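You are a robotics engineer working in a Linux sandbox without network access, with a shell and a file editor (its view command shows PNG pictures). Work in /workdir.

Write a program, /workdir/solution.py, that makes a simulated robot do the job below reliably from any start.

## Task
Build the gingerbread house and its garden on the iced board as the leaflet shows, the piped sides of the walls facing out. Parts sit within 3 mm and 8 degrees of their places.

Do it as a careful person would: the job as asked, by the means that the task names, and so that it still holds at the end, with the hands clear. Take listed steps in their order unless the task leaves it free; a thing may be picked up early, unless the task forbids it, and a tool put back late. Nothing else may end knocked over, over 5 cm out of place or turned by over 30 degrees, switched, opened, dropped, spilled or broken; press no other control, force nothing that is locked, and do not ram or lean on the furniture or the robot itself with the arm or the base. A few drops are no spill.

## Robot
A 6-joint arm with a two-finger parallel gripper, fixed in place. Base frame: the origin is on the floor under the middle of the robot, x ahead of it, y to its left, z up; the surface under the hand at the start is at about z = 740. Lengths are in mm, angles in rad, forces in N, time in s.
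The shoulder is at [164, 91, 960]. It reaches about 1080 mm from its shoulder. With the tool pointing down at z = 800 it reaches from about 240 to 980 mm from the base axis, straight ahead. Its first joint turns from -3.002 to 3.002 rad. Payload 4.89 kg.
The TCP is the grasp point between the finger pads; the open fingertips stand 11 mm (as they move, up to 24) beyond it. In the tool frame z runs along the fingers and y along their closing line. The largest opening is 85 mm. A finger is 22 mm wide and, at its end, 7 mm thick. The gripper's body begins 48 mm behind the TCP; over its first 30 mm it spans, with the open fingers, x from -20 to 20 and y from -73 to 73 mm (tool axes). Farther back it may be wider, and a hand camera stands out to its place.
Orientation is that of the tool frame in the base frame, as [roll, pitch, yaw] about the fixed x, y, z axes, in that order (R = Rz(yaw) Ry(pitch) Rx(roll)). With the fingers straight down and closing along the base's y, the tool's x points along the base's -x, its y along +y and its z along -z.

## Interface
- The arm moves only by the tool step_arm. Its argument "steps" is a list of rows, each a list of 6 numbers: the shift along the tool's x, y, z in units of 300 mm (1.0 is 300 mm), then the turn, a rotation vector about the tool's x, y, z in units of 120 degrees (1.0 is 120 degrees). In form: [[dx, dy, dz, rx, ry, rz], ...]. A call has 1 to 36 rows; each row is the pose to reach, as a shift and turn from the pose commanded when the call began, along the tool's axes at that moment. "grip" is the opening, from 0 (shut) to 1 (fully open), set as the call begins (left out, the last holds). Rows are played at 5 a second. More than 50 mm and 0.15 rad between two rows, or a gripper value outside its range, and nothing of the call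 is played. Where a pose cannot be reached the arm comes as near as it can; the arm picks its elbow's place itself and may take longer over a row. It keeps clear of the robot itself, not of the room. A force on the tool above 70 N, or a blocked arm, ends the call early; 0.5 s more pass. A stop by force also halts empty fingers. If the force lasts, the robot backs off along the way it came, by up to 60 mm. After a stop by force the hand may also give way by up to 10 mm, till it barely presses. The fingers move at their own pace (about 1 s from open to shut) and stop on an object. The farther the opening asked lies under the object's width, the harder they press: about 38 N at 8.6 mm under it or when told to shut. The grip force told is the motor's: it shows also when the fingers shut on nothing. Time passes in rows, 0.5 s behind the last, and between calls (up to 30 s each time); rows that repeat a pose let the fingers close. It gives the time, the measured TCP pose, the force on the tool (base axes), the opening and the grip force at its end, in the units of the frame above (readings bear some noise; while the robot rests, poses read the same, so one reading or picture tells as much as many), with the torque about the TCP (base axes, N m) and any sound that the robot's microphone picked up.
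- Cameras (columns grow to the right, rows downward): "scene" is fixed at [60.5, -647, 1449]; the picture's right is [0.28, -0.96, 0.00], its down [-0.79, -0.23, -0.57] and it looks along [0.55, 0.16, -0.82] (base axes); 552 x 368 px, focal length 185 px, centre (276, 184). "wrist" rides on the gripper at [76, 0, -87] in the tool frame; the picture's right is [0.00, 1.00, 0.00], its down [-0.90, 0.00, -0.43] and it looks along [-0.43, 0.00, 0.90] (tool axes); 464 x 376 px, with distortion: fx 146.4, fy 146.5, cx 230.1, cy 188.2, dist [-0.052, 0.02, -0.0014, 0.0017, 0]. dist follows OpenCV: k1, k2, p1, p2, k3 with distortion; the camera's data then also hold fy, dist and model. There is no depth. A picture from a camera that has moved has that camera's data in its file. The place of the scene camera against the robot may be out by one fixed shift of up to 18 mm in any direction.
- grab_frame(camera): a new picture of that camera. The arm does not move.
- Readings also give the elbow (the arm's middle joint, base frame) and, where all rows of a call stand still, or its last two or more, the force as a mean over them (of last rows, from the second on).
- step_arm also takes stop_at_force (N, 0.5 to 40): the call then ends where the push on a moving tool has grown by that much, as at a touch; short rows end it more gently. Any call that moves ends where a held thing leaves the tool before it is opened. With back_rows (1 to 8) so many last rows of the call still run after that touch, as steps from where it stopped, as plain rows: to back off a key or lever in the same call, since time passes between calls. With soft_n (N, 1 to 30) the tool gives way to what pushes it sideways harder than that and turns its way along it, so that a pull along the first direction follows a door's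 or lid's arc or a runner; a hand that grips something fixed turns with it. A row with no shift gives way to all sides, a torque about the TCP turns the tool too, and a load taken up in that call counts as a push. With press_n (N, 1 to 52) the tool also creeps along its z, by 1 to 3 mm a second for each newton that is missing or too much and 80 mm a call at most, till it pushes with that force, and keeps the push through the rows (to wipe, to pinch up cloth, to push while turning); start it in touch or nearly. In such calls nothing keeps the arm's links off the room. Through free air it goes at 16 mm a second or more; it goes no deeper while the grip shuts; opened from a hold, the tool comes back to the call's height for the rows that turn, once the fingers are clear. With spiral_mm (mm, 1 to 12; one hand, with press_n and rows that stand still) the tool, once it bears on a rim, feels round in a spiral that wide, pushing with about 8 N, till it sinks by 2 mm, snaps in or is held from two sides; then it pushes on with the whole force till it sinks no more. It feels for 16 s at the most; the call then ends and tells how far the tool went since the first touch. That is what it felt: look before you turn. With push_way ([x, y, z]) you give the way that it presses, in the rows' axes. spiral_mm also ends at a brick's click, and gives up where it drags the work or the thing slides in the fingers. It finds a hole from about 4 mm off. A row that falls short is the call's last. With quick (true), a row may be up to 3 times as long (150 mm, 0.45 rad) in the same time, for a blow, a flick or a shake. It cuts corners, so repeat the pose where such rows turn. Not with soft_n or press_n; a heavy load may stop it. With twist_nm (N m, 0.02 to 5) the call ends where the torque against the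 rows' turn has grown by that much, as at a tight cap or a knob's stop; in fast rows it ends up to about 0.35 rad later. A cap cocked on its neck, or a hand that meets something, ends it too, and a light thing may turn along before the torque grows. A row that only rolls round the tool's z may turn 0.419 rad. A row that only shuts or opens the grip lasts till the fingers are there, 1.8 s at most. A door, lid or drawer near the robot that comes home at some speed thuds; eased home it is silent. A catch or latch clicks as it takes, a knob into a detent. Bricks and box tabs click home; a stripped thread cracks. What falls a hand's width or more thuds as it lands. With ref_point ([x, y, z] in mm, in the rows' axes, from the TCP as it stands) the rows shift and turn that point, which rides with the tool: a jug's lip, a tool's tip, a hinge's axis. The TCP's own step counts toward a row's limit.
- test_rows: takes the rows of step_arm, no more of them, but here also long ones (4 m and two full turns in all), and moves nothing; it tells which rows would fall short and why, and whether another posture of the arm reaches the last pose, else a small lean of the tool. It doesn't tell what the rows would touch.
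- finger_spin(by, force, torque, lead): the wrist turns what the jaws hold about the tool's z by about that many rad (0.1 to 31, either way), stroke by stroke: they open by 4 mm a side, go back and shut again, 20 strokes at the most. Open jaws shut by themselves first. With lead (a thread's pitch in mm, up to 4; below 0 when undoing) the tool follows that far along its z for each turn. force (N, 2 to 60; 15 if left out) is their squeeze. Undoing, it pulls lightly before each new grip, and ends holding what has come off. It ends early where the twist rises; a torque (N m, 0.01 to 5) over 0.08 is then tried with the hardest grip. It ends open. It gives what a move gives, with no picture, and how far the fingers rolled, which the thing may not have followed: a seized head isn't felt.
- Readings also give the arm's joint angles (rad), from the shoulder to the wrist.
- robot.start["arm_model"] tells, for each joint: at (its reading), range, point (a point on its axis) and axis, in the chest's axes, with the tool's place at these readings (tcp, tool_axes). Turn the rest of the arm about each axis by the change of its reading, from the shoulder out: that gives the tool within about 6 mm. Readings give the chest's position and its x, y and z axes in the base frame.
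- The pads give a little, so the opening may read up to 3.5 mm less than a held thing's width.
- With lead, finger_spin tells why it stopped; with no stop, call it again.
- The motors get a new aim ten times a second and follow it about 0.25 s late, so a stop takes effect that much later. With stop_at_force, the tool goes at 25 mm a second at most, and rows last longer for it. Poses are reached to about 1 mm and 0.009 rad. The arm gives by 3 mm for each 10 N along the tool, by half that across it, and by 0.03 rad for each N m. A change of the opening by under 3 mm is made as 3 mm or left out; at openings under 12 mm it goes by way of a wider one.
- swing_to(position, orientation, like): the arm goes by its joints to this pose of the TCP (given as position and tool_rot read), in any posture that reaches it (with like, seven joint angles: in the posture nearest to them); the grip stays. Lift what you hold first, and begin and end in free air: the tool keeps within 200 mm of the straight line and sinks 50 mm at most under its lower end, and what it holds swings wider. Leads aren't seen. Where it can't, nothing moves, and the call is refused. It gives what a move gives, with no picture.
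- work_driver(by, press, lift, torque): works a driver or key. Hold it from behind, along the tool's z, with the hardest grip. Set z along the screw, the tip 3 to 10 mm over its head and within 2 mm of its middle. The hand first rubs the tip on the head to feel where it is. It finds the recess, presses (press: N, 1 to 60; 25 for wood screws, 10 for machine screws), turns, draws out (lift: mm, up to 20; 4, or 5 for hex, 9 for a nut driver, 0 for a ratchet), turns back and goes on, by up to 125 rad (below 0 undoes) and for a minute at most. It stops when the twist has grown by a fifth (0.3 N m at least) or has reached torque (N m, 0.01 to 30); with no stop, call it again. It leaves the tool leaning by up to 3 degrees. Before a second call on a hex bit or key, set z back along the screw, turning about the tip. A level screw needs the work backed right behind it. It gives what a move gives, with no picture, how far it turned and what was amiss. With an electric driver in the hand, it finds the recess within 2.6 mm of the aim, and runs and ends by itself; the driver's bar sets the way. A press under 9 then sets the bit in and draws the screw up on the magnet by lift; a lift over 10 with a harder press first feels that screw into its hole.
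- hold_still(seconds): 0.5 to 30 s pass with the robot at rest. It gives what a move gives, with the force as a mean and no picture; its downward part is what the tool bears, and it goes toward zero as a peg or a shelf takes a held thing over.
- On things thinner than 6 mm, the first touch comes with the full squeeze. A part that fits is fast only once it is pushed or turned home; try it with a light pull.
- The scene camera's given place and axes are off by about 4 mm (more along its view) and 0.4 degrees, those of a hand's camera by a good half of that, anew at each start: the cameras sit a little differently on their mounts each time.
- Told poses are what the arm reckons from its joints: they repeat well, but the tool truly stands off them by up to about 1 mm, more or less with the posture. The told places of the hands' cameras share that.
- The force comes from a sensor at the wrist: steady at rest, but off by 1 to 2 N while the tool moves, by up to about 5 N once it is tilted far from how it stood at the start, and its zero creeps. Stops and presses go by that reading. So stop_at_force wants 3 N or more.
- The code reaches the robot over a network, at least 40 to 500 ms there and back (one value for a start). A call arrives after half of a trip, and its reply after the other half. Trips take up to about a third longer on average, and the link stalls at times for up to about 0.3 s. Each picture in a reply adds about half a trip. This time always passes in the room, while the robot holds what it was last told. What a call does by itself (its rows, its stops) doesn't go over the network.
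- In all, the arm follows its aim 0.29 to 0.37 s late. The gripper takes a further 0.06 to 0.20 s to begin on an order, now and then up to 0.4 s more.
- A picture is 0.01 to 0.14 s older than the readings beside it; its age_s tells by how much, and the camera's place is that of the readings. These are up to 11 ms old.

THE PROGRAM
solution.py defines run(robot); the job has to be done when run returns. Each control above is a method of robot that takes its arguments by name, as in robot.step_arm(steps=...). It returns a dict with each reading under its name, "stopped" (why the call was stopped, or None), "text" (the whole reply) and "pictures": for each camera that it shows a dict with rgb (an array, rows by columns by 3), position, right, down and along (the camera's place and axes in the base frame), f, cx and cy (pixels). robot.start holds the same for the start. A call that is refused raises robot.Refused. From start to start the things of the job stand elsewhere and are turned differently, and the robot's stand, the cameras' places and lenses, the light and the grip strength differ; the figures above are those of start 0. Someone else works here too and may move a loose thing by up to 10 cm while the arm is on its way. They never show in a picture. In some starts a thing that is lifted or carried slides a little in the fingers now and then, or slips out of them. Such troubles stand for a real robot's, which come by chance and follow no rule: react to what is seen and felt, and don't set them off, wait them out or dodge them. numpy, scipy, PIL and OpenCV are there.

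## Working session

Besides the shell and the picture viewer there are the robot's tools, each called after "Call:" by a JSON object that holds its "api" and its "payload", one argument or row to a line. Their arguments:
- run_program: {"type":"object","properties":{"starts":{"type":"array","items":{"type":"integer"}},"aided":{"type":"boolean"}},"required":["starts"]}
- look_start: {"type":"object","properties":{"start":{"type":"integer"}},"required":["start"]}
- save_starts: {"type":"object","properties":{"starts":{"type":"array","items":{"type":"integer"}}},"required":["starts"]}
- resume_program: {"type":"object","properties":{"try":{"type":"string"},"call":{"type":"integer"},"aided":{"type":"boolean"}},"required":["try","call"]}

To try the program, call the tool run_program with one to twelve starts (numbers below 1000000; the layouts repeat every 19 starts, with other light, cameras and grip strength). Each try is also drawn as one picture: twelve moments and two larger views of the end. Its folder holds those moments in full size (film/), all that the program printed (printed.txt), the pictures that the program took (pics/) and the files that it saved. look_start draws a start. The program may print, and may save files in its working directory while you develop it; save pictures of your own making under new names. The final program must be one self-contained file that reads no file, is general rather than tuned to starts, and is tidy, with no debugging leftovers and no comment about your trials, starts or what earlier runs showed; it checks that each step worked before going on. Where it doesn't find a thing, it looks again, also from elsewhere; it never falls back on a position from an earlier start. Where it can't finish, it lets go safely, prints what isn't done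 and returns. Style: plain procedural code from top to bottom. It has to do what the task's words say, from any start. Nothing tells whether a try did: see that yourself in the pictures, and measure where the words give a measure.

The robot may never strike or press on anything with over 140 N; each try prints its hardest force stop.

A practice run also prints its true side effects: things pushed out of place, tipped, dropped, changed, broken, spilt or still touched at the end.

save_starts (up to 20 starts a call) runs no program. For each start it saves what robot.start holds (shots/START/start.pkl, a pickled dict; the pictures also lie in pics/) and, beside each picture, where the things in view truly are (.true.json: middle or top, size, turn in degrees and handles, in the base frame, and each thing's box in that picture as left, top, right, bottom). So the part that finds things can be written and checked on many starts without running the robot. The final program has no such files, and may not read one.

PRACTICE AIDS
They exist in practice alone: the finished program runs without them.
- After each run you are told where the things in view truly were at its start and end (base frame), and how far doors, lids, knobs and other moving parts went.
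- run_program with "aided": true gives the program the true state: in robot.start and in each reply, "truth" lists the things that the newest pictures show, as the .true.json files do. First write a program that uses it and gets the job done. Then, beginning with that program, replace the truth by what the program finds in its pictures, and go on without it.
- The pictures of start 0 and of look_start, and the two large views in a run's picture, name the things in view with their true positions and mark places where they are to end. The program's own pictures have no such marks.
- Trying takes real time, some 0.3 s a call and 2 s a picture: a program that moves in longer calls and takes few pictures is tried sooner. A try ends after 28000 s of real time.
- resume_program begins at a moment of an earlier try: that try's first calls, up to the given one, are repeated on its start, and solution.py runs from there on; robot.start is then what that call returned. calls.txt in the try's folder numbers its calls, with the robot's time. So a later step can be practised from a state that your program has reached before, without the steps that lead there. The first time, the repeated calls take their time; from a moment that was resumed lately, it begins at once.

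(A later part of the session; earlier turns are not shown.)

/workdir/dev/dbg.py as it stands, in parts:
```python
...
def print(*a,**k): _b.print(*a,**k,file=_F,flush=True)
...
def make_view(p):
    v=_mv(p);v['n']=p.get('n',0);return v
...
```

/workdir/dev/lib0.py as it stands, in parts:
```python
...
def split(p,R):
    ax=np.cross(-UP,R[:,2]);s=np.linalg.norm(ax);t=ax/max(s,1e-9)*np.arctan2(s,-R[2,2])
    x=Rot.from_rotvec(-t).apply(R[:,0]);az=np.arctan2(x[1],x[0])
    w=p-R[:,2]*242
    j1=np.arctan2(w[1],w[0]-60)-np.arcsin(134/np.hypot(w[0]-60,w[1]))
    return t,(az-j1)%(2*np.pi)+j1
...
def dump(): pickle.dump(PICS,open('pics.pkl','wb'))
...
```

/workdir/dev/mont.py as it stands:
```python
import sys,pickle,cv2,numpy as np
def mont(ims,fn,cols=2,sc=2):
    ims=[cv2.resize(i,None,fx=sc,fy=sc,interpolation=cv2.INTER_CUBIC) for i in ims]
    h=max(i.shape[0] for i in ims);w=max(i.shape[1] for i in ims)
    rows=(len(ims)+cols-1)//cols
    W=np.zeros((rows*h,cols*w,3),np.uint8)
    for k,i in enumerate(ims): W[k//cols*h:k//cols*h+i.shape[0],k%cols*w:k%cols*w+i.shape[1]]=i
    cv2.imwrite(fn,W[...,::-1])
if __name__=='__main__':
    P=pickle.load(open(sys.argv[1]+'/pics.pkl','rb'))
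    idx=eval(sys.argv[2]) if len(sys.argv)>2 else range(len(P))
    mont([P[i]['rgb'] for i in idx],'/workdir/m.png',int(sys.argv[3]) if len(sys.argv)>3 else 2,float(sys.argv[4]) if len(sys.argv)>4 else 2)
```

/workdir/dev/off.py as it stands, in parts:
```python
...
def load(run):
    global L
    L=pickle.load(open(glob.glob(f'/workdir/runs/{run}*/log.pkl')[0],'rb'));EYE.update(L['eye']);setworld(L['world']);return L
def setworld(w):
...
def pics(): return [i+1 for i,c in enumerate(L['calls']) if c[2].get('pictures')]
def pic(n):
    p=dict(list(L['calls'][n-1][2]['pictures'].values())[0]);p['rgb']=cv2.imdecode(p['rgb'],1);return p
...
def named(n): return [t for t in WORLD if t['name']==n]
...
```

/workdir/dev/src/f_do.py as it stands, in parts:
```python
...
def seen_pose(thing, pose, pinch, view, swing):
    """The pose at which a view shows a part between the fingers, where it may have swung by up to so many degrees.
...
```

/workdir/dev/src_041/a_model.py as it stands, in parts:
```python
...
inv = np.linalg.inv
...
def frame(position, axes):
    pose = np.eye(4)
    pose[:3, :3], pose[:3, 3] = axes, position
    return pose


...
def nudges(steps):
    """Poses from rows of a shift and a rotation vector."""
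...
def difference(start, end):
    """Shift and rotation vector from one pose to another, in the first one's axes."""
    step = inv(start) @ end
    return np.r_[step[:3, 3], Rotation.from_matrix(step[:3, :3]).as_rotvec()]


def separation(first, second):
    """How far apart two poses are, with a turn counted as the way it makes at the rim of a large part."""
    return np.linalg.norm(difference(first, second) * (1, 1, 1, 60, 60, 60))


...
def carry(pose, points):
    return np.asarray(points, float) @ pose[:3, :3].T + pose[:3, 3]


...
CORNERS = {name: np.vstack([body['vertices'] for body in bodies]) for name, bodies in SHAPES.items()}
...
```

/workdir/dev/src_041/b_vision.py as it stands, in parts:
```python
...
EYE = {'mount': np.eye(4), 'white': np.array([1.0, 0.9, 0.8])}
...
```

```bash
cd /workdir && cat > dev/t_hand.py <<'EOF'
"""in-hand estimates against the truth, for rough holds"""
exec(open('dev/off.py').read())
KEY={'wall':'wall','window gable':'window','doorway gable':'doorway','door':'biscuit door','ridge':'ridge','forked tree':'forked','pointed tree':'pointed','man':'bread man','snowman':'snowman','fence':'fence','roof':'roof'}
def tp(n):
    q=[c[2] for c in L['calls'][:n] if c[0]=='step_arm'][-1]; return frame(q['position'],Rotation.from_euler('xyz',q['tool_rot']).as_matrix())
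if not os.path.exists('/tmp/hand.pkl') or 'new' in sys.argv:
    D=[]
    for r in sorted(glob.glob('runs/0[2-9]*/log.pkl')):
        r=r.split('/')[1]
        try: load(r)
        except Exception: continue
        for p in L['plans']:
            pl=p['plan']
            if not pl or not pl.get('rough') or 'pinch' not in pl or p['name'] not in KEY: continue
            ks=[k for k in pics() if k>p['n']][:6]
            held=lambda k:[c[2] for c in L['calls'][:k] if c[0]=='step_arm'][-1]['finger_force']>2
            post=[k for k in ks if held(k)][:1]
            if not post or post[0]-p['n']>14: continue
            pre=[k for k in ks if k<post[0] and np.linalg.norm(tp(k)[:3,3]-pl['tool'][:3,3])<3]
            if not pre: continue
            n=post[0]; nom=tp(n)@inv(pl['hand']); mid=carry(nom,(CORNERS[p['name']].min(0)+CORNERS[p['name']].max(0))/2)
            tr=[t for t in L['calls'][n-1][2].get('truth',[]) if KEY[p['name']] in t['name'] and np.linalg.norm(t['centre']-mid)<45]
            if not tr: continue
            D.append(dict(run=r,n=n,name=p['name'],plan=pl,pose=p['pose'],pre=pic(pre[-1]),post=pic(n),tpre=tp(pre[-1]),tpost=tp(n),truth=tr[0],mid=mid,nom=nom,eye=dict(EYE),wpre=L['calls'][pre[-1]-1][4],wpost=L['calls'][n-1][4],force=[c[2] for c in L['calls'][:n] if c[0]=='step_arm'][-1]['finger_force']))
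    pickle.dump(D,open('/tmp/hand.pkl','wb'))
D=pickle.load(open('/tmp/hand.pkl','rb'))
def tilt(T): return np.degrees(np.arccos(np.clip(T[2,2],-1,1)))
if __name__=='__main__':
  for d in D:
    EYE.update(d['eye']); pl=d['plan']; name=d['name']; m=(CORNERS[name].min(0)+CORNERS[name].max(0))/2
    setworld(d['wpre']); t=min(named(name),key=lambda t:separation(t['pose'],d['pose']))
    bias=inv(seen_pose(t,t['pose'],pl['pinch'],make_view(d['pre']),0))@t['pose']
    grip=inv(pl['tool']@nudges(difference(pl['tool'],d['tpre'])*(1,0,1,0,1,0))[0])@t['pose']
    setworld(d['wpost']); t=min([t for t in named(name) if not t['base']],key=lambda t:min(separation(t['pose'],d['pose']),separation(t['pose'],d['nom'])))
    t['pose']=nom=d['tpost']@grip
    est=seen_pose(t,nom@inv(bias),pl['pinch'],make_view(d['post']),90)@bias
    R=nom[:3,:3].T; tr=d['truth']
    sw=np.degrees(difference(nom@pl['pinch'],est@pl['pinch'])[4])
    print('%s %4d %-8s w%3d F%2d tilt nom %3.0f true %3.0f est %3.0f (swing %3.0f)'%(d['run'][:3]+d['run'][-3:],d['n'],name[:8],pl['width'],d['force'],tilt(nom),tr.get('tilt',-1),tilt(est),sw),'true mid',(R@(tr['centre']-carry(nom,m))).round(0).astype(int),'est',(R@(carry(est,m)-carry(nom,m))).round(0).astype(int))
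EOF
time python dev/t_hand.py new
```

```text
Traceback (most recent call last):
  File "/workdir/dev/t_hand.py", line 12, in <module>
    for p in L['plans']:
             ~^^^^^^^^^
KeyError: 'plans'

real	0m0.767s
user	0m0.864s
sys	0m0.079s
```

```bash
cd /workdir && wc -l dev/src/*.py && cat dev/src/f_do.py dev/src/g_run.py
```

```text
   302 dev/src/a_model.py
   246 dev/src/b_vision.py
   292 dev/src/c_arm.py
   377 dev/src/d_find.py
   421 dev/src/e_plan.py
   233 dev/src/f_do.py
   205 dev/src/g_run.py
  2076 total
# ---------------------------------------------------------------- taking and setting down

def squeeze(robot, plan):
    """Closes the fingers, only lightly unless the hold is firm. Tells whether they have the part."""
    width = plan['width']
    if plan['firm']:
        set_fingers(robot, 0)
        ARM['strength'] = max(ARM['squeeze'], 15)
        return width - 4 < ARM['opening'] < width + 1.5
    first = np.clip(1 + 100 / ARM['strength'], 3.8, 5.8) if plan['rough'] else 3.8
    for under, enough in ((first, 7 if plan['rough'] else 3.5), (first + 3.1, 3.5)):
        set_fingers(robot, width - under)
        if ARM['squeeze'] > enough:
            return ARM['opening'] < width + 3
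    return False


def let_go(robot, width):
    ARM['held'] = None
    set_fingers(robot, opening_for(width))
    move(robot, ARM['aim'] @ at(z=-40), step=15, rest=0)


def seen_pose(thing, pose, pinch, view, swing):
    """The pose at which a view shows a part between the fingers, where it may have swung by up to so many degrees.

    So near the camera the result is off by a steady amount, which a view before the grip tells.
    """
    angles = np.arange(-swing, swing + 1, 6)
    swings = np.array([pose @ pinch @ turned(Y, angle * DEG) @ inv(pinch) for angle in angles])
    scores = likeness(EDGES[thing['name']], [view], swings, 3) - abs(angles) / 700 + 0.05 * (angles == 0)
    before, thing['pose'] = thing['pose'], swings[scores.argmax()]
    share = refine(thing, [view], np.array([2, 1, 2, 0.03, 0.2, 0.03]), reaches=(4, 3, 2, 1.5, 1.5), pivot=pinch)
    seen, thing['pose'] = thing['pose'], before
    return seen if share > 0.25 else pose


def take(robot, thing, plan):
    """Grips a part. Tells whether that worked."""
    tool = plan['tool']
    if not travel(robot, tool @ at(z=-40), opening_for(plan['width'])):
        return False
    seen_twice = any(np.linalg.norm((tool - failed)[:3, 3]) < 25 for failed in ROOM['failures'])
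    if not seen_twice and not still_there(thing, snap(robot)):
        return False
    move(robot, tool, step=5, rest=2, free=True, stop_at_force=5)
    arrived = np.linalg.norm(difference(tool, ARM['pose'])[:3]) < 2
    if arrived and plan['rough']:
        ARM['bias'] = inv(seen_pose(thing, thing['pose'], plan['pinch'], snap(robot), 0)) @ thing['pose']
    if not arrived or not squeeze(robot, plan):
        let_go(robot, plan['width'])
        return False
    ARM['grip'] = inv(tool @ nudges(difference(tool, ARM['pose']) * (1, 0, 1, 0, 1, 0))[0]) @ thing['pose']
    ARM['held'], ARM['goal'] = thing, plan['goal']
    return True


def bear_down(robot, tool, height, plan):
    """Lowers the held part toward a height over its goal until it bears on something. Gives the height reached."""
    move(robot, raised(tool, height), step=3 if plan['firm'] else 1.5, rest=2, stop_at_force=4)
    return ARM['pose'][2, 3] - tool[2, 3]


def sink(robot, tool, plan):
    """Lowers the held part toward its goal for as long as it yields. Gives the height over the goal."""
    height, before = bear_down(robot, tool, -1, plan), np.inf
    while 1.5 < height < before - 1:
        height, before = bear_down(robot, tool, -1, plan), height
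    return height


def slide_in_fingers(robot, tool, height, gate, plan):
    """How far the held part has slid down, felt by touching the rim beside its first gate. Ends over that gate."""
    beside = at(*nearest_base(tool[:3, 3])['pose'][:3, :3] @ (3.5, 3.5, 0)) @ tool
    clear = gate + min(height, LONGEST_SLIDE) + 4
    move(robot, raised(tool, clear), raised(beside, clear), step=8)
    rim = gate + sink(robot, raised(beside, gate), plan)
    move(robot, raised(beside, rim + 8), raised(tool, rim + 8), rest=2, free=True)
    return max(rim - gate, 0)


def spiral(robot, tool, height):
    """Feels round under a light push for the slot. Gives the tool's goal, moved to where the slot was found, or None."""
    down = ARM['aim'][:3, :3].T @ -Z
    take_reading(robot.step_arm(steps=[[0] * 6] * 5, press_n=6, spiral_mm=4, push_way=down.tolist()))
    reset_aim()
    check_hold()
    if ARM['pose'][2, 3] - tool[2, 3] > height - 2:
        return None
    corners = carry(ARM['grip'], CORNERS[ARM['held']['name']])
    foot = corners[corners @ down > (corners @ down).max() - 3].mean(0)
    return at(*(carry(ARM['pose'], foot) - carry(tool, foot))[:2]) @ tool


def peck(robot, tool, height, plan, count):
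    """Tries spots ever farther off for the slot. Gives the tool's goal, moved to where the slot was found, or None."""
    spots = [(0.3 + 0.55 * np.sqrt(k)) * heading(2.4 * k) for k in range(1, count + 1)]
    if plan['rough']:
        spots = [nearest_base(tool[:3, 3])['pose'][:3, :3] @ (0.4 * np.sin(k), 0.3 * (k + 1) * (-1) ** k, 0) for k in range(1, 19)]
    for spot in spots:
        tried = at(*spot) @ tool
        move(robot, raised(ARM['aim'], 3), raised(tried, height + 3), rest=0)
        reached = bear_down(robot, tried, height - 3.5, plan)
        if reached < height - 2.2:
            return tried
        height += (reached - height) / 3
    return None


def seat(robot, tool, gates, plan):
    """Lowers the held part to its goal. Tells whether it got in far enough to be let go.

    Gates are the heights over the goal at which the part has to find into a slot.
    """
    height, inside = sink(robot, tool, plan), 7.3 if plan['rough'] else 1.5
    if plan['firm'] and gates and height > gates[-1] - 1.5:
        tool = raised(tool, slide_in_fingers(robot, tool, height, gates[0], plan))
        height = sink(robot, tool, plan)
    for _ in gates:
        if height < gates[-1] - inside:
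            break
        engaged = height < gates[0] - inside
        if plan['width'] == 6:
            tool = spiral(robot, tool, height)
        else:
            tool = peck(robot, tool, height, plan, 8 if engaged else 26)
        if tool is None:
            return engaged
        height = sink(robot, tool, plan)
    return not gates or height < gates[0] - inside


def set_down(robot, goal, gates, plan):
    """Carries the held part to a pose and lowers it there. Tells whether it may be let go."""
    thing, base = ARM['held'], nearest_base(goal[:3, 3])
    place, hover = inv(base['pose']) @ goal, max(gates, default=8) + 12
    tool, searched = goal @ inv(ARM['grip']), False
    for _ in range(4):
        if not travel(robot, overhead(tool, tool[2, 3] + hover + LONGEST_SLIDE - 6)):
            return False
        view, thing['pose'], before = snap(robot), ARM['pose'] @ ARM['grip'], tool
        if plan['rough']:
            seen = seen_pose(thing, ARM['pose'] @ ARM['grip'] @ inv(ARM['bias']), plan['pinch'], view, 90)
            ARM['grip'] = inv(ARM['pose']) @ seen @ ARM['bias']
        settled = fit_base(base, [view], 0.5) or searched
        if not settled:
            searched = find_again(robot, base)
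        tool = base['pose'] @ place @ inv(ARM['grip'])
        if settled and separation(before, tool) < 2.5:
            break
        if strain(tool, plan['width'], thing, skyline(thing), -2) == np.inf:
            return False
    else:
        return False
    move(robot, raised(tool, hover), step=5, rest=2, free=True, stop_at_force=5)
    seated = seat(robot, tool, gates, plan)
    thing['pose'] = base['pose'] @ place
    if not seated:
        move(robot, raised(ARM['aim'], hover), step=8)
    return seated


def transfer(robot, thing, plan, gates):
    """Takes a part and sets it down as planned, or else puts it back. Tells whether it is at the plan's goal."""
    origin = thing['pose']
    if not take(robot, thing, plan):
        ROOM['failures'].append(plan['tool'])
        return False
    thing['base'] = None
    move(robot, raised(plan['tool'], 16), step=8, rest=0)
    arrived = set_down(robot, plan['goal'], gates, plan)
    if not arrived:
        ROOM['failures'].append(plan['goal'] @ plan['hand'])
        if not set_down(robot, origin, gates_at(thing['name'], origin), plan):
            put_down_here(robot)
    let_go(robot, plan['width'])
    return arrived


def straighten(robot, lollipop, goal):
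    """Sets a lollipop that leans in its hole upright."""
    upright = at(*(goal - lollipop['pose'])[:2, 3] / 8) @ goal
    plan = choose_hold(lollipop, lollipop['pose'], [(0, pointing(upright[:3, 3], Z, lollipop['pose'][:3, 0]))], 0)
    if plan and take(robot, lollipop, plan):
        move(robot, plan['goal'] @ inv(ARM['grip']), step=1.5, rest=3, stop_at_force=5)
        lollipop['pose'] = plan['goal']
        let_go(robot, plan['width'])


def drag(robot, thing, shuffle):
    """Pushes a part that cannot be gripped into the open, or draws it there under the fingertips. Tells whether that was tried."""
    plan = choose_drag(thing, shuffle)
    if not plan or not travel(robot, plan[0] @ at(z=-40), 0):
        return False
    tool, way, from_above = plan
    move(robot, tool @ at(z=-5), step=5, free=True, stop_at_force=4)
    move(robot, raised(tool, -4 * from_above), step=1.5, rest=2, stop_at_force=3)
    options = {'press_n': 4, 'push_way': (ARM['aim'][:3, :3].T @ -Z).tolist()} if from_above else {'stop_at_force': 4}
    move(robot, at(*way) @ ARM['aim'], step=2.5, **options)
    reset_aim()
    move(robot, raised(ARM['aim'], 5), raised(ARM['aim'], 5) @ at(z=-40), step=10)
    thing['pose'], thing['base'] = at(*way * 0.75) @ thing['pose'], None
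    ROOM['failures'].append(tool)
    return True


def put_aside(robot, thing):
    """Moves a part that is in the way to a free place, or at least draws it away if it lies loose."""
    thing = locate(robot, thing)
    plan = thing and choose_parking(thing)
    if plan:
        transfer(robot, thing, plan, gates_at(thing['name'], plan['goal']))
    if plan or thing and not thing['base'] and drag(robot, thing, 1):
        locate(robot, thing)


def put_down_here(robot):
    """Lowers the held part until it bears on whatever is under it."""
    lowest = carry(ARM['pose'] @ ARM['grip'], CORNERS[ARM['held']['name']])[:, 2].min()
    move(robot, raised(ARM['aim'], TABLE - lowest), step=3, stop_at_force=4)
    ARM['held']['pose'] = ARM['pose'] @ ARM['grip']


def seek_dropped(robot):
    """Looks for the part that has just left the fingers; at last at its goal, where it may have fallen into place."""
    thing, ARM['held'] = ARM['held'], None
    spot = carry(ARM['pose'] @ ARM['grip'], centroid(thing['name']))
    forget(thing)
    move(robot, overhead(ARM['aim'], ARM['aim'][2, 3] + 40), step=20, grip=opening_for(max(ARM['opening'], 33)) / 85)
    if not seek(robot, thing['name'], spot) and examine(robot, thing['name'], ARM['goal']):
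        ROOM['missing'].discard(thing['name'])


# ---------------------------------------------------------------- the job

def roof_place(side):
    return at(29.9 * side, 50, 88.4) @ turned(Y, 40 * DEG * side) @ at(yaw=np.pi / 2)


# The leaflet's steps: the part, its place on the board, and the heights over that place at which
# it has to find into a slot.
LEAFLET = [
    ('wall', at(38, 50, 10, 90 * DEG), [10]),
    ('wall', at(-38, 50, 10, -90 * DEG), [10]),
    ('window gable', at(0, 90, 20, 180 * DEG), [56, 28]),
    ('doorway gable', at(0, 10, 20), [56, 28]),
    ('door', at(19, -14, 10, 90 * DEG), [10]),
    ('roof', roof_place(1), []),
    ('roof', roof_place(-1), []),
    ('ridge', at(0, 50, 92.5, 90 * DEG), [17.5, 7]),
    ('chimney', at(0, 50, 132), [15, 10, 5]),
    ('forked tree', at(110, 60, 10), [10]),
    ('forked tree', at(-110, 60, 10), [10]),
    ('pointed tree', at(110, 60, 20, 90 * DEG), [60, 30]),
    ('pointed tree', at(-110, 60, 20, 90 * DEG), [60, 30]),
    ('snowman', at(112, -30, 10), [10]),
    ('man', at(62, -45, 10), [10]),
    ('man', at(-75, -45, 10), [10]),
    ('lollipop', at(26, -100, 51), [10]),
    ('lollipop', at(-26, -100, 51), [10]),
    ('fence', at(95, -100, 10), [10]),
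    ('fence', at(-95, -100, 10), [10]),
]
# For the steps that build on others: those others.
COMES_AFTER = {2: (0, 1), 3: (0, 1), 5: (2, 3, 4), 6: (2, 3), 7: (5, 6), 8: (5, 6, 7), 11: (9,), 12: (10,)}
# A failed go at a step counts as so many setbacks, a drop as one.
FAILURE = 8


def survey(robot):
    """Finds the board, the racks and the loose parts. Gives the board."""
    board, views = find_board(robot)
    for name in RACK_SLOTS:
        find_rack(robot, name, board, views)
    fence_off_wall()
    fence_off_leaflet()
    for name, count in (('roof', 2), ('lollipop', 2), ('chimney', 1)):
        find_loose(robot, name, count, views)
    return board


def is_at(thing, goal):
    distance, angle = pose_gap(thing['name'], thing['pose'], goal)
    return distance < 3 and angle < 8 * DEG


def unused(done):
    """The parts that are known and not built in."""
    return [thing for thing in WORLD if thing['name'] not in SLOTS and all(thing is not used for used in done.values())]


def is_built_on(step, done):
    return any(step in COMES_AFTER.get(other, ()) for other in done)


def clear_way(robot, board, step, done):
    """Takes off what has to come after a step, and moves other parts away from its place. Tells whether that is free."""
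    later = {step}
    for other, earlier in COMES_AFTER.items():
        if later.intersection(earlier):
            later.add(other)
    for other in sorted(later.intersection(done), reverse=True):
        put_aside(robot, done.pop(other))
    name, place, _ = LEAFLET[step]
    way_in = column(carry(board['pose'] @ place, SKINS[name]))
    for thing in unused(done):
        if thing['name'] != name and part_gap(way_in, thing) < 15:
            put_aside(robot, thing)
    return all(thing['name'] == name or part_gap(way_in, thing) > 0 for thing in unused(done))


def make_room(robot, thing, done, misses):
    """Frees a part that cannot be gripped: takes the nearest other part away, or draws it into the open.

    What is built in already is taken away only after drawing has not helped.
    """
    built = {step: part for step, part in done.items() if misses > 1 and not is_built_on(step, done)}
    near = [(part_gap(column(skin_of(thing)), other), other) for other in unused(done) + list(built.values()) if other is not thing]
    for gap, other in sorted(near, key=lambda pair: pair[0]):
        if gap < 20 and choose_parking(other):
            for step in [step for step in built if built[step] is other]:
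                del done[step]
            return put_aside(robot, other)
    drag(robot, thing, misses)


def choose_part(robot, name, goal, done, turn):
    """Finds a part for a step: the nearest one, or in turn the others. Gives it, or None."""
    spares = sorted((thing for thing in unused(done) if thing['name'] == name),
                    key=lambda spare: np.linalg.norm((spare['pose'] - goal)[:3, 3]))
    if spares:
        return locate(robot, spares[turn % len(spares)])
    return seek(robot, name, goal[:3, 3])


def build(robot, board, step, done, setbacks):
    """Does one step of the leaflet. Tells whether its part has been seen in its place."""
    name, place, gates = LEAFLET[step]
    thing = clear_way(robot, board, step, done) and choose_part(robot, name, board['pose'] @ place, done, setbacks // FAILURE)
    misses = straightened = 0
    for _ in range(14):
        if not thing or misses > 5:
            break
        goal = board['pose'] @ place
        fence_off_leaflet()
        if is_at(thing, goal):
            thing['base'] = board
            if name != 'lollipop' or straightened == 2 or pose_gap(name, thing['pose'], goal)[1] < 2.5 * DEG:
                done[step] = thing
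                return True
            straighten(robot, thing, goal)
            thing, straightened = locate(robot, thing), straightened + 1
            continue
        plan, last = choose_plan(thing, goal, misses + setbacks % FAILURE // 2)
        if not plan or misses in ((2, 4) if plan['rough'] else (3,)) and not in_rack(thing):
            make_room(robot, thing, done, misses)
            moved = False
        else:
            moved = transfer(robot, thing, plan, gates if last else gates_at(name, plan['goal']))
        if moved and last:
            thing['base'] = board
        expected, thing = thing['pose'], locate(robot, thing)
        if not (moved and thing and pose_gap(name, thing['pose'], expected)[0] < 10):
            misses += 1
            if review(robot, board, done):
                break
    return False


def review(robot, board, done):
    """Looks over the board. Opens the steps again whose parts are no longer in their places, and gives them."""
    for _ in range(2):
        views = [view for y in (-70, 50)
                 for view in look_twice(robot, carry(board['pose'], (0, y, 0)), TABLE + 290, yaw_of(board['pose']) + np.pi / 2)]
        if fit_base(board, views, 2) or not find_again(robot, board):
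            break
    amiss = []
    for step in sorted(done, reverse=True):
        name, place, _ = LEAFLET[step]
        if name in PLATES and name != 'door' and is_built_on(step, done):
            continue
        thing = done[step]
        share = refine(thing, views, FREE * (1, 1, 1, 0.3, 0.3, 0.3))
        if share < 0.2 or coverage(thing, views) < 0.3 or not is_at(thing, board['pose'] @ place):
            thing = done[step] = locate(robot, thing)
            if thing and is_at(thing, board['pose'] @ place):
                thing['base'] = board
            else:
                del done[step]
                amiss.append(step)
    return amiss


def build_all(robot, done):
    """Follows the leaflet. A step that cannot be done at once is tried again after the others."""
    board, setbacks = survey(robot), np.zeros(len(LEAFLET), int)
    while True:
        steps = [step for step in range(len(LEAFLET)) if step not in done and setbacks[step] < 3 * FAILURE
                 and all(other in done for other in COMES_AFTER.get(step, ()))]
        step = min(steps, key=lambda step: setbacks[step] // FAILURE, default=None)
        try:
            if not steps:
                amiss = review(robot, board, done)
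                if not amiss:
                    return
                setbacks[amiss] += FAILURE // 2
            elif not build(robot, board, step, done, setbacks[step]):
                setbacks[step] += FAILURE
        except Dropped:
            setbacks[step] += 1
            seek_dropped(robot)
            review(robot, board, done)


def stop_safely(robot):
    """Sets down what is held, and lifts the hand clear."""
    try:
        if ARM['held']:
            put_down_here(robot)
    except Dropped:
        pass
    if ARM['held']:
        let_go(robot, ARM['opening'])
    move(robot, overhead(ARM['aim'], TABLE + 250))


def run(robot):
    WORLD.clear()
    take_reading(robot.start)
    reset_aim()
    done = {}
    try:
        build_all(robot, done)
    except (Failed, robot.Refused) as trouble:
        print('Stopped:', trouble)
    stop_safely(robot)
    left = [name for step, (name, _, _) in enumerate(LEAFLET) if step not in done]
    print('Not in place: ' + ', '.join(left) if left else 'The house and its garden are built.')
```

```bash
cd /workdir && cat dev/t_hand.py && cat dev/off.py
```

```text
"""in-hand estimates against the truth, for rough holds"""
exec(open('dev/off.py').read())
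KEY={'wall':'wall','window gable':'window','doorway gable':'doorway','door':'biscuit door','ridge':'ridge','forked tree':'forked','pointed tree':'pointed','man':'bread man','snowman':'snowman','fence':'fence','roof':'roof'}
def tp(n):
    q=[c[2] for c in L['calls'][:n] if c[0]=='step_arm'][-1]; return frame(q['position'],Rotation.from_euler('xyz',q['tool_rot']).as_matrix())
if not os.path.exists('/tmp/hand.pkl') or 'new' in sys.argv:
    D=[]
    for r in sorted(glob.glob('runs/0[2-9]*/log.pkl')):
        r=r.split('/')[1]
        try: load(r)
        except Exception: continue
        for p in L['plans']:
            pl=p['plan']
            if not pl or not pl.get('rough') or 'pinch' not in pl or p['name'] not in KEY: continue
            ks=[k for k in pics() if k>p['n']][:6]
            held=lambda k:[c[2] for c in L['calls'][:k] if c[0]=='step_arm'][-1]['finger_force']>2
            post=[k for k in ks if held(k)][:1]
            if not post or post[0]-p['n']>14: continue
            pre=[k for k in ks if k<post[0] and np.linalg.norm(tp(k)[:3,3]-pl['tool'][:3,3])<3]
            if not pre: continue
            n=post[0]; nom=tp(n)@inv(pl['hand']); mid=carry(nom,(CORNERS[p['name']].min(0)+CORNERS[p['name']].max(0))/2)
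            tr=[t for t in L['calls'][n-1][2].get('truth',[]) if KEY[p['name']] in t['name'] and np.linalg.norm(t['centre']-mid)<45]
            if not tr: continue
            D.append(dict(run=r,n=n,name=p['name'],plan=pl,pose=p['pose'],pre=pic(pre[-1]),post=pic(n),tpre=tp(pre[-1]),tpost=tp(n),truth=tr[0],mid=mid,nom=nom,eye=dict(EYE),wpre=L['calls'][pre[-1]-1][4],wpost=L['calls'][n-1][4],force=[c[2] for c in L['calls'][:n] if c[0]=='step_arm'][-1]['finger_force']))
    pickle.dump(D,open('/tmp/hand.pkl','wb'))
D=pickle.load(open('/tmp/hand.pkl','rb'))
def tilt(T): return np.degrees(np.arccos(np.clip(T[2,2],-1,1)))
if __name__=='__main__':
  for d in D:
    EYE.update(d['eye']); pl=d['plan']; name=d['name']; m=(CORNERS[name].min(0)+CORNERS[name].max(0))/2
    setworld(d['wpre']); t=min(named(name),key=lambda t:separation(t['pose'],d['pose']))
    bias=inv(seen_pose(t,t['pose'],pl['pinch'],make_view(d['pre']),0))@t['pose']
    grip=inv(pl['tool']@nudges(difference(pl['tool'],d['tpre'])*(1,0,1,0,1,0))[0])@t['pose']
    setworld(d['wpost']); t=min([t for t in named(name) if not t['base']],key=lambda t:min(separation(t['pose'],d['pose']),separation(t['pose'],d['nom'])))
    t['pose']=nom=d['tpost']@grip
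    est=seen_pose(t,nom@inv(bias),pl['pinch'],make_view(d['post']),90)@bias
    R=nom[:3,:3].T; tr=d['truth']
    sw=np.degrees(difference(nom@pl['pinch'],est@pl['pinch'])[4])
    print('%s %4d %-8s w%3d F%2d tilt nom %3.0f true %3.0f est %3.0f (swing %3.0f)'%(d['run'][:3]+d['run'][-3:],d['n'],name[:8],pl['width'],d['force'],tilt(nom),tr.get('tilt',-1),tilt(est),sw),'true mid',(R@(tr['centre']-carry(nom,m))).round(0).astype(int),'est',(R@(carry(est,m)-carry(nom,m))).round(0).astype(int))
import glob,pickle,sys,os,json,time
sys.path.insert(0,'/workdir/dev')
from mont import mont
exec(''.join(open(f).read() for f in sorted(glob.glob('/workdir/dev/src/[a-z]_*.py'))))
np.set_printoptions(precision=2,suppress=True,linewidth=170)
def P(T):
    z=T[:3,2];return '(%.1f,%.1f,%.1f yaw %.1f tilt %.1f)'%(*T[:3,3],np.degrees(yaw_of(T)),np.degrees(np.arccos(np.clip(z[2],-1,1))))
def load(run):
    global L
    L=pickle.load(open(glob.glob(f'/workdir/runs/{run}*/log.pkl')[0],'rb'));EYE.update(L['eye']);setworld(L['world']);return L
def setworld(w):
    WORLD[:]=[]
    for e in w: new_thing(e[0],e[1])
    for t,e in zip(WORLD,w):
        if len(e)>2: t['base']=e[2] and named(e[2])[0]; continue
        for b in bases():
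            q=carry(inv(b['pose']),t['pose'][:3,3])
            if t['name'] in PLATES and abs(q[0])<150 and abs(q[1])<140 and q[2]<25: t['base']=b
    if len(racks())==2: fence_off_leaflet(); fence_off_wall()
def at_pic(n): setworld(L['calls'][n-1][4])
def pics(): return [i+1 for i,c in enumerate(L['calls']) if c[2].get('pictures')]
def pic(n):
    p=dict(list(L['calls'][n-1][2]['pictures'].values())[0]);p['rgb']=cv2.imdecode(p['rgb'],1);return p
def V(n):
    v=make_view(pic(n));v['n']=n;return v
def named(n): return [t for t in WORLD if t['name']==n]
def draw(v,things=None,sc=2,around=None,size=120,gain=1.0):
    im=cv2.resize(np.clip(v['rgb']*gain,0,255).astype(np.uint8),None,fx=sc,fy=sc,interpolation=cv2.INTER_CUBIC)
    D=render(v,WORLD)[0]
    for t in (WORLD if things is None else things):
        e=np.vstack([EDGES[t['name']],SLOT_EDGES[t['name']]]) if t['name'] in SLOTS else EDGES[t['name']]
        u,n,l,d=(a[0] for a in outline(e,v,t['pose'][None]))
        k=(l>0)&(D[index(v,u+2*n)]>d-6)
        for q in (u[k]+.5)*sc-.5:
            if abs(q).max()<1e4: cv2.circle(im,tuple(np.round(q*16).astype(int)),8 if sc<4 else 14,(0,255,255),-1,cv2.LINE_AA,4)
    if around is not None:
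        c=(project(v,np.array(around,float))+.5)*sc;im=cv2.getRectSubPix(im,(int(size*sc),int(size*sc)),tuple(map(float,np.round(c)+.5)))
    cv2.putText(im,str(v.get('n','')),(3,14),0,.5,(255,255,0),1)
    return im
def show(ims,cols=2,fn='m.png'): mont(ims,'/workdir/'+fn,cols,1)
def classes(v):
    col=np.array([[140,70,20],[255,0,0],[255,100,200],[0,200,0],[0,100,255],[150,150,150]])
    return np.clip(np.einsum('khw,kc->hwc',v['maps'][:6],col),0,255).astype(np.uint8)
def orth(v,T,z,w,h,res=.5,grid=10):
    x,y=np.meshgrid(np.arange(-w/2,w/2,res)+res/2,np.arange(h/2,-h/2,-res)-res/2)
    m=project(v,carry(T,np.stack([x,y,x*0+z],-1))).astype(np.float32)
    im=np.clip(cv2.remap(v['rgb'],m,None,cv2.INTER_CUBIC),0,255).astype(np.uint8)
    if grid:
        for gx in np.arange(-w/2,w/2,grid):
            for gy in np.arange(-h/2,h/2,grid):
                i,j=int(round((h/2-gy)/res)),int(round((gx+w/2)/res));im[i-1:i+1,j-1:j+1]=(255,255,0) if gx%50==0 or gy%50==0 else (0,255,255)
    return im
def why(tool,width,thing):
    h=skyline(thing); pts=carry(tool,np.vstack([swept_hand(width),hand_points(width)]))
    near=sorted((round(distance_from(SHAPES[o['name']],carry(inv(o['pose']),pts)),1),o['name']) for o in WORLD if o is not thing)[:2]
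    return dict(reach=[reachable(p) for p in (tool,raised(tool,25),tool@at(z=-40))],stretch=np.round(wrist(tool[:3,3],tool[:3,2])[2:]),roll=round(roll_of(tool)/DEG),wrist=round(height_over(h,wrist_points(tool))),ground=round((pts[:,2]-ground(pts)).min(),1),near=near)
def start_world(r):
    load(r); f=[f for f in L['fits'] if f['name']=='wall'][0]; setworld(f['world'])
    for t in named('lollipop'):
        c,a=t['pose'][:3,3],t['pose'][:3,2]
        if a[2]<.95:
            t['pose']=pointing(c,a,np.cross(Z,a)); l=levelled(t)
            if l is not None: t['pose']=l
    return named('board')[0]
def calls(a,b):
    for i,(k,kw,q,aim,w) in list(enumerate(L['calls'],1))[a-1:b]:
        if k=='grab_frame': print(i,'pic');continue
        print(i,k,len(kw.get('steps',[])),{x:(round(y*85,1) if x=='grip' else y) for x,y in kw.items() if x!='steps'},'t',q['time_s'],q['position'],'F',q['force'],'o',q['opening'],q['finger_force'],(q.get('stopped') or '')[:50])
def plan_world(k):
    p=[p for p in L['plans'] if p['n']==k][0]; setworld(p['world'])
    return [t for t in named(p['name']) if np.allclose(t['pose'],p['pose'])][0]
def PL(p): return p and 'cost %.1f w %d tips %s appr %s lean %.0f->%.0f goal %s'%(p['cost'],p['width'],carry(p['hand'],(0,0,tip_length(p['width']))).round(1),p['hand'][:3,2].round(2),np.degrees(np.arccos(min(1,-p['tool'][2,2]))),np.degrees(np.arccos(min(1,-(p['goal']@p['hand'])[2,2]))),P(p['goal']))
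def chain(t,goal,n=5,quiet=False):
    out=[]
    for k in range(n):
        t0=time.time(); fence_off_leaflet(); p,d=choose_plan(t,goal,0); out.append(p)
        if not quiet: print('  %.0fs'%(time.time()-t0),d,PL(p))
        if d or not p: return d,out
        t['pose']=own_frame(t['name'],p['goal']); t['base']=None
        if t['name'] in PLATES and t['pose'][2,2]>.99: t['base']=nearest_base(t['pose'][:3,3])
    return False,out
def track(word):
    """prints when the true places of the things named so change"""
    known=[]
    for i,c in enumerate(L['calls'],1):
        for t in c[2].get('truth',[]):
            if word in t['name']:
                p=np.array(t['centre'])
                if not any(np.linalg.norm(p-k)<4 for k in known): known.append(p);print(' ',i,t['name'],p,t['yaw'],t.get('tilt'))
```

```bash
cd /workdir && sed -i "s/for p in L\['plans'\]:/for p in L.get('plans',[]):/" dev/t_hand.py && time timeout 550 python dev/t_hand.py new 2>&1 | tail -70
```

```text
039267   80 window g w 63 F12 tilt nom  90 true  91 est  95 (swing  -2) true mid [ 0  2 -3] est [1 6 0]
039267  104 window g w 53 F11 tilt nom  74 true  74 est  74 (swing -16) true mid [ 2  4 -1] est [ 2 16  0]
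039267  130 window g w 63 F12 tilt nom  90 true  91 est  95 (swing  -1) true mid [ 1 -1 -2] est [-1 -5  0]
039267  154 window g w 53 F12 tilt nom  74 true  74 est  74 (swing -16) true mid [-2 -2 -1] est [ -2 -16   0]
039274   76 window g w 63 F12 tilt nom  90 true  90 est  95 (swing  -3) true mid [ 0 -1  0] est [-1 -5  1]
039274  102 window g w 53 F10 tilt nom  74 true  75 est  74 (swing   2) true mid [ 1 -1  0] est [0 2 0]
039274  332 wall     w 66 F 8 tilt nom  90 true  90 est  90 (swing  -0) true mid [0 1 0] est [0 2 0]
039274  352 wall     w 66 F 8 tilt nom  90 true  90 est  90 (swing  -0) true mid [0 1 0] est [1 0 0]
039274  440 snowman  w 20 F 8 tilt nom  90 true  90 est  89 (swing  -1) true mid [ 0 -1  3] est [1 0 1]
039274  461 snowman  w 20 F13 tilt nom   0 true   2 est   0 (swing  -0) true mid [ 1 -1  3] est [0 0 0]
040267  597 man      w 19 F13 tilt nom  90 true  90 est  90 (swing   0) true mid [ 0 -1  1] est [0 0 1]
040267  618 man      w 42 F12 tilt nom   1 true   1 est   4 (swing  -4) true mid [ 0 -1  1] est [ 0 -1  0]
040267  649 man      w 42 F12 tilt nom   0 true   2 est   1 (swing   1) true mid [ 0 -2  2] est [0 0 0]
040271  757 door     w 24 F18 tilt nom  90 true  90 est  90 (swing   0) true mid [1 0 0] est [ 0  0 -1]
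040271  777 door     w 24 F15 tilt nom   0 true   0 est   4 (swing   4) true mid [ 0  0 -1] est [ 0  1 -2]
040274  144 window g w 63 F11 tilt nom  90 true  90 est  87 (swing   8) true mid [ 1  1 -1] est [-2 -2  1]
040274  171 window g w 53 F12 tilt nom  74 true  75 est  76 (swing   2) true mid [ 0 -2 -1] est [ 2 -4 -1]
040274  784 forked t w 70 F11 tilt nom  90 true  90 est  90 (swing  -1) true mid [-1  1 -1] est [-2  2  1]
040274  807 forked t w 35 F 9 tilt nom   0 true   0 est   1 (swing  -1) true mid [0 0 0] est [1 1 0]
040274  877 forked t w 70 F10 tilt nom  90 true  92 est  91 (swing   1) true mid [ 0  1 -1] est [-2  3  0]
040274  899 forked t w 35 F 9 tilt nom   0 true   0 est   0 (swing  -0) true mid [0 0 0] est [ 0 -2 -1]
040274 1037 forked t w 70 F11 tilt nom  90 true  92 est  91 (swing  -1) true mid [ 1 -2 -1] est [ 2 -3  0]
040274 1060 forked t w 35 F 9 tilt nom   0 true   0 est   0 (swing  -0) true mid [0 0 0] est [ 0  2 -1]
040274 1158 forked t w 35 F 9 tilt nom   0 true   0 est   8 (swing   8) true mid [0 0 0] est [ 0  3 -2]
040274 1188 forked t w 35 F 8 tilt nom   0 true   0 est   3 (swing  -3) true mid [1 0 0] est [ 0 -2 -1]
042266  292 doorway  w 63 F11 tilt nom  90 true  90 est 100 (swing  22) true mid [-2 -2 -1] est [  0 -15   1]
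042266  364 doorway  w 63 F12 tilt nom  90 true  90 est  93 (swing  -0) true mid [ 1 -2 -1] est [ 1 -1  1]
042266  389 doorway  w 53 F10 tilt nom  74 true  74 est  75 (swing  -7) true mid [ 0  9 -1] est [-1 12  0]
042269 1028 snowman  w 63 F12 tilt nom  90 true  94 est  90 (swing  -2) true mid [0 1 1] est [ 2  3 -2]
042269 1052 snowman  w 20 F 8 tilt nom   1 true   1 est   2 (swing  -2) true mid [ 0 -3  3] est [ 1 -1  0]
042274  200 door     w 24 F12 tilt nom  90 true  90 est  92 (swing   2) true mid [ 0 -1  0] est [0 0 0]
042274  222 door     w 24 F12 tilt nom   1 true   1 est   8 (swing   9) true mid [0 0 0] est [ 1  2 -2]
044269   38 roof     w 65 F13 tilt nom 180 true 180 est 179 (swing   1) true mid [0 0 1] est [ 1 -1  2]
044269   63 roof     w 66 F13 tilt nom  90 true  90 est  90 (swing   0) true mid [0 0 2] est [0 0 1]
045286  696 man      w 19 F13 tilt nom  90 true  90 est  90 (swing  -0) true mid [-1  0  0] est [0 0 0]
045286  717 man      w 42 F14 tilt nom   0 true   0 est   2 (swing  -2) true mid [ 0 -1 -1] est [ 0 -1 -1]
045286  757 man      w 42 F12 tilt nom   0 true   0 est   2 (swing  -2) true mid [ 0 -2  0] est [ 0 -1 -1]
045286 1104 fence    w 80 F 8 tilt nom   0 true   0 est   1 (swing   1) true mid [0 0 0] est [0 0 0]
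045291  270 door     w 24 F18 tilt nom  90 true  92 est  90 (swing   1) true mid [1 0 1] est [-1  1 -1]
045291  290 door     w 24 F18 tilt nom   0 true   0 est   4 (swing   5) true mid [ 0  0 -1] est [ 0  1 -1]
045291  328 door     w 24 F18 tilt nom   0 true   0 est   2 (swing   2) true mid [ 0  0 -4] est [ 0  0 -2]
045291  474 ridge    w 37 F12 tilt nom  90 true  90 est  90 (swing  -1) true mid [1 1 0] est [-1  1  0]
045291  496 ridge    w 37 F13 tilt nom  90 true  89 est  90 (swing   0) true mid [0 0 0] est [-1  3  0]
045291  681 pointed  w 35 F13 tilt nom  90 true  90 est  82 (swing   8) true mid [ 1  1 -1] est [-1  3  1]
045291  719 pointed  w 60 F 8 tilt nom  90 true  90 est  94 (swing  -4) true mid [1 1 0] est [ 0  5 -1]
045291  740 pointed  w 35 F12 tilt nom   0 true   0 est   5 (swing   5) true mid [ 0 -1 -1] est [ 0  1 -3]
045291  838 pointed  w 35 F13 tilt nom   0 true   0 est   3 (swing  -3) true mid [ 0  0 -1] est [ 0 -1 -3]
045291  925 pointed  w 35 F14 tilt nom   0 true   0 est   4 (swing   4) true mid [ 0 -1 -1] est [ 0  1 -2]
045291 1004 pointed  w 35 F13 tilt nom   0 true   0 est   8 (swing   8) true mid [0 0 0] est [ 0  1 -3]
045291 1098 pointed  w 35 F12 tilt nom   0 true   1 est   5 (swing  -5) true mid [ 0 -1 -1] est [ 0 -1 -2]
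045291 1199 pointed  w 35 F14 tilt nom  90 true  90 est  88 (swing   1) true mid [ 1  0 -1] est [ 0  0 -2]
045291 1220 pointed  w 35 F13 tilt nom   0 true   1 est   2 (swing   2) true mid [ 0  1 -1] est [ 0  0 -3]
045296  345 wall     w 66 F 9 tilt nom  90 true  90 est  89 (swing  -2) true mid [0 0 0] est [ 0 -3  0]
045296  367 wall     w 66 F 6 tilt nom  90 true  91 est  90 (swing   1) true mid [ 1 -1  0] est [ 0 -1  0]
045296  632 pointed  w 35 F 9 tilt nom   0 true  13 est  15 (swing -15) true mid [ 0 -2  0] est [ 0 -1 -1]
045296  685 pointed  w 35 F 8 tilt nom  90 true  90 est  89 (swing  -1) true mid [ 0 -1  1] est [ 0  0 -1]
045296  784 pointed  w 35 F 8 tilt nom  90 true  72 est  65 (swing  25) true mid [0 1 0] est [0 3 1]
045296  807 pointed  w 35 F 7 tilt nom   0 true   5 est   7 (swing   6) true mid [ 0  1 -1] est [ 1  1 -2]
045296 1115 snowman  w 20 F 7 tilt nom  90 true  90 est  88 (swing  -2) true mid [-1 -1  2] est [-1 -3  1]
real	0m21.242s
user	0m18.295s
sys	0m2.939s
```

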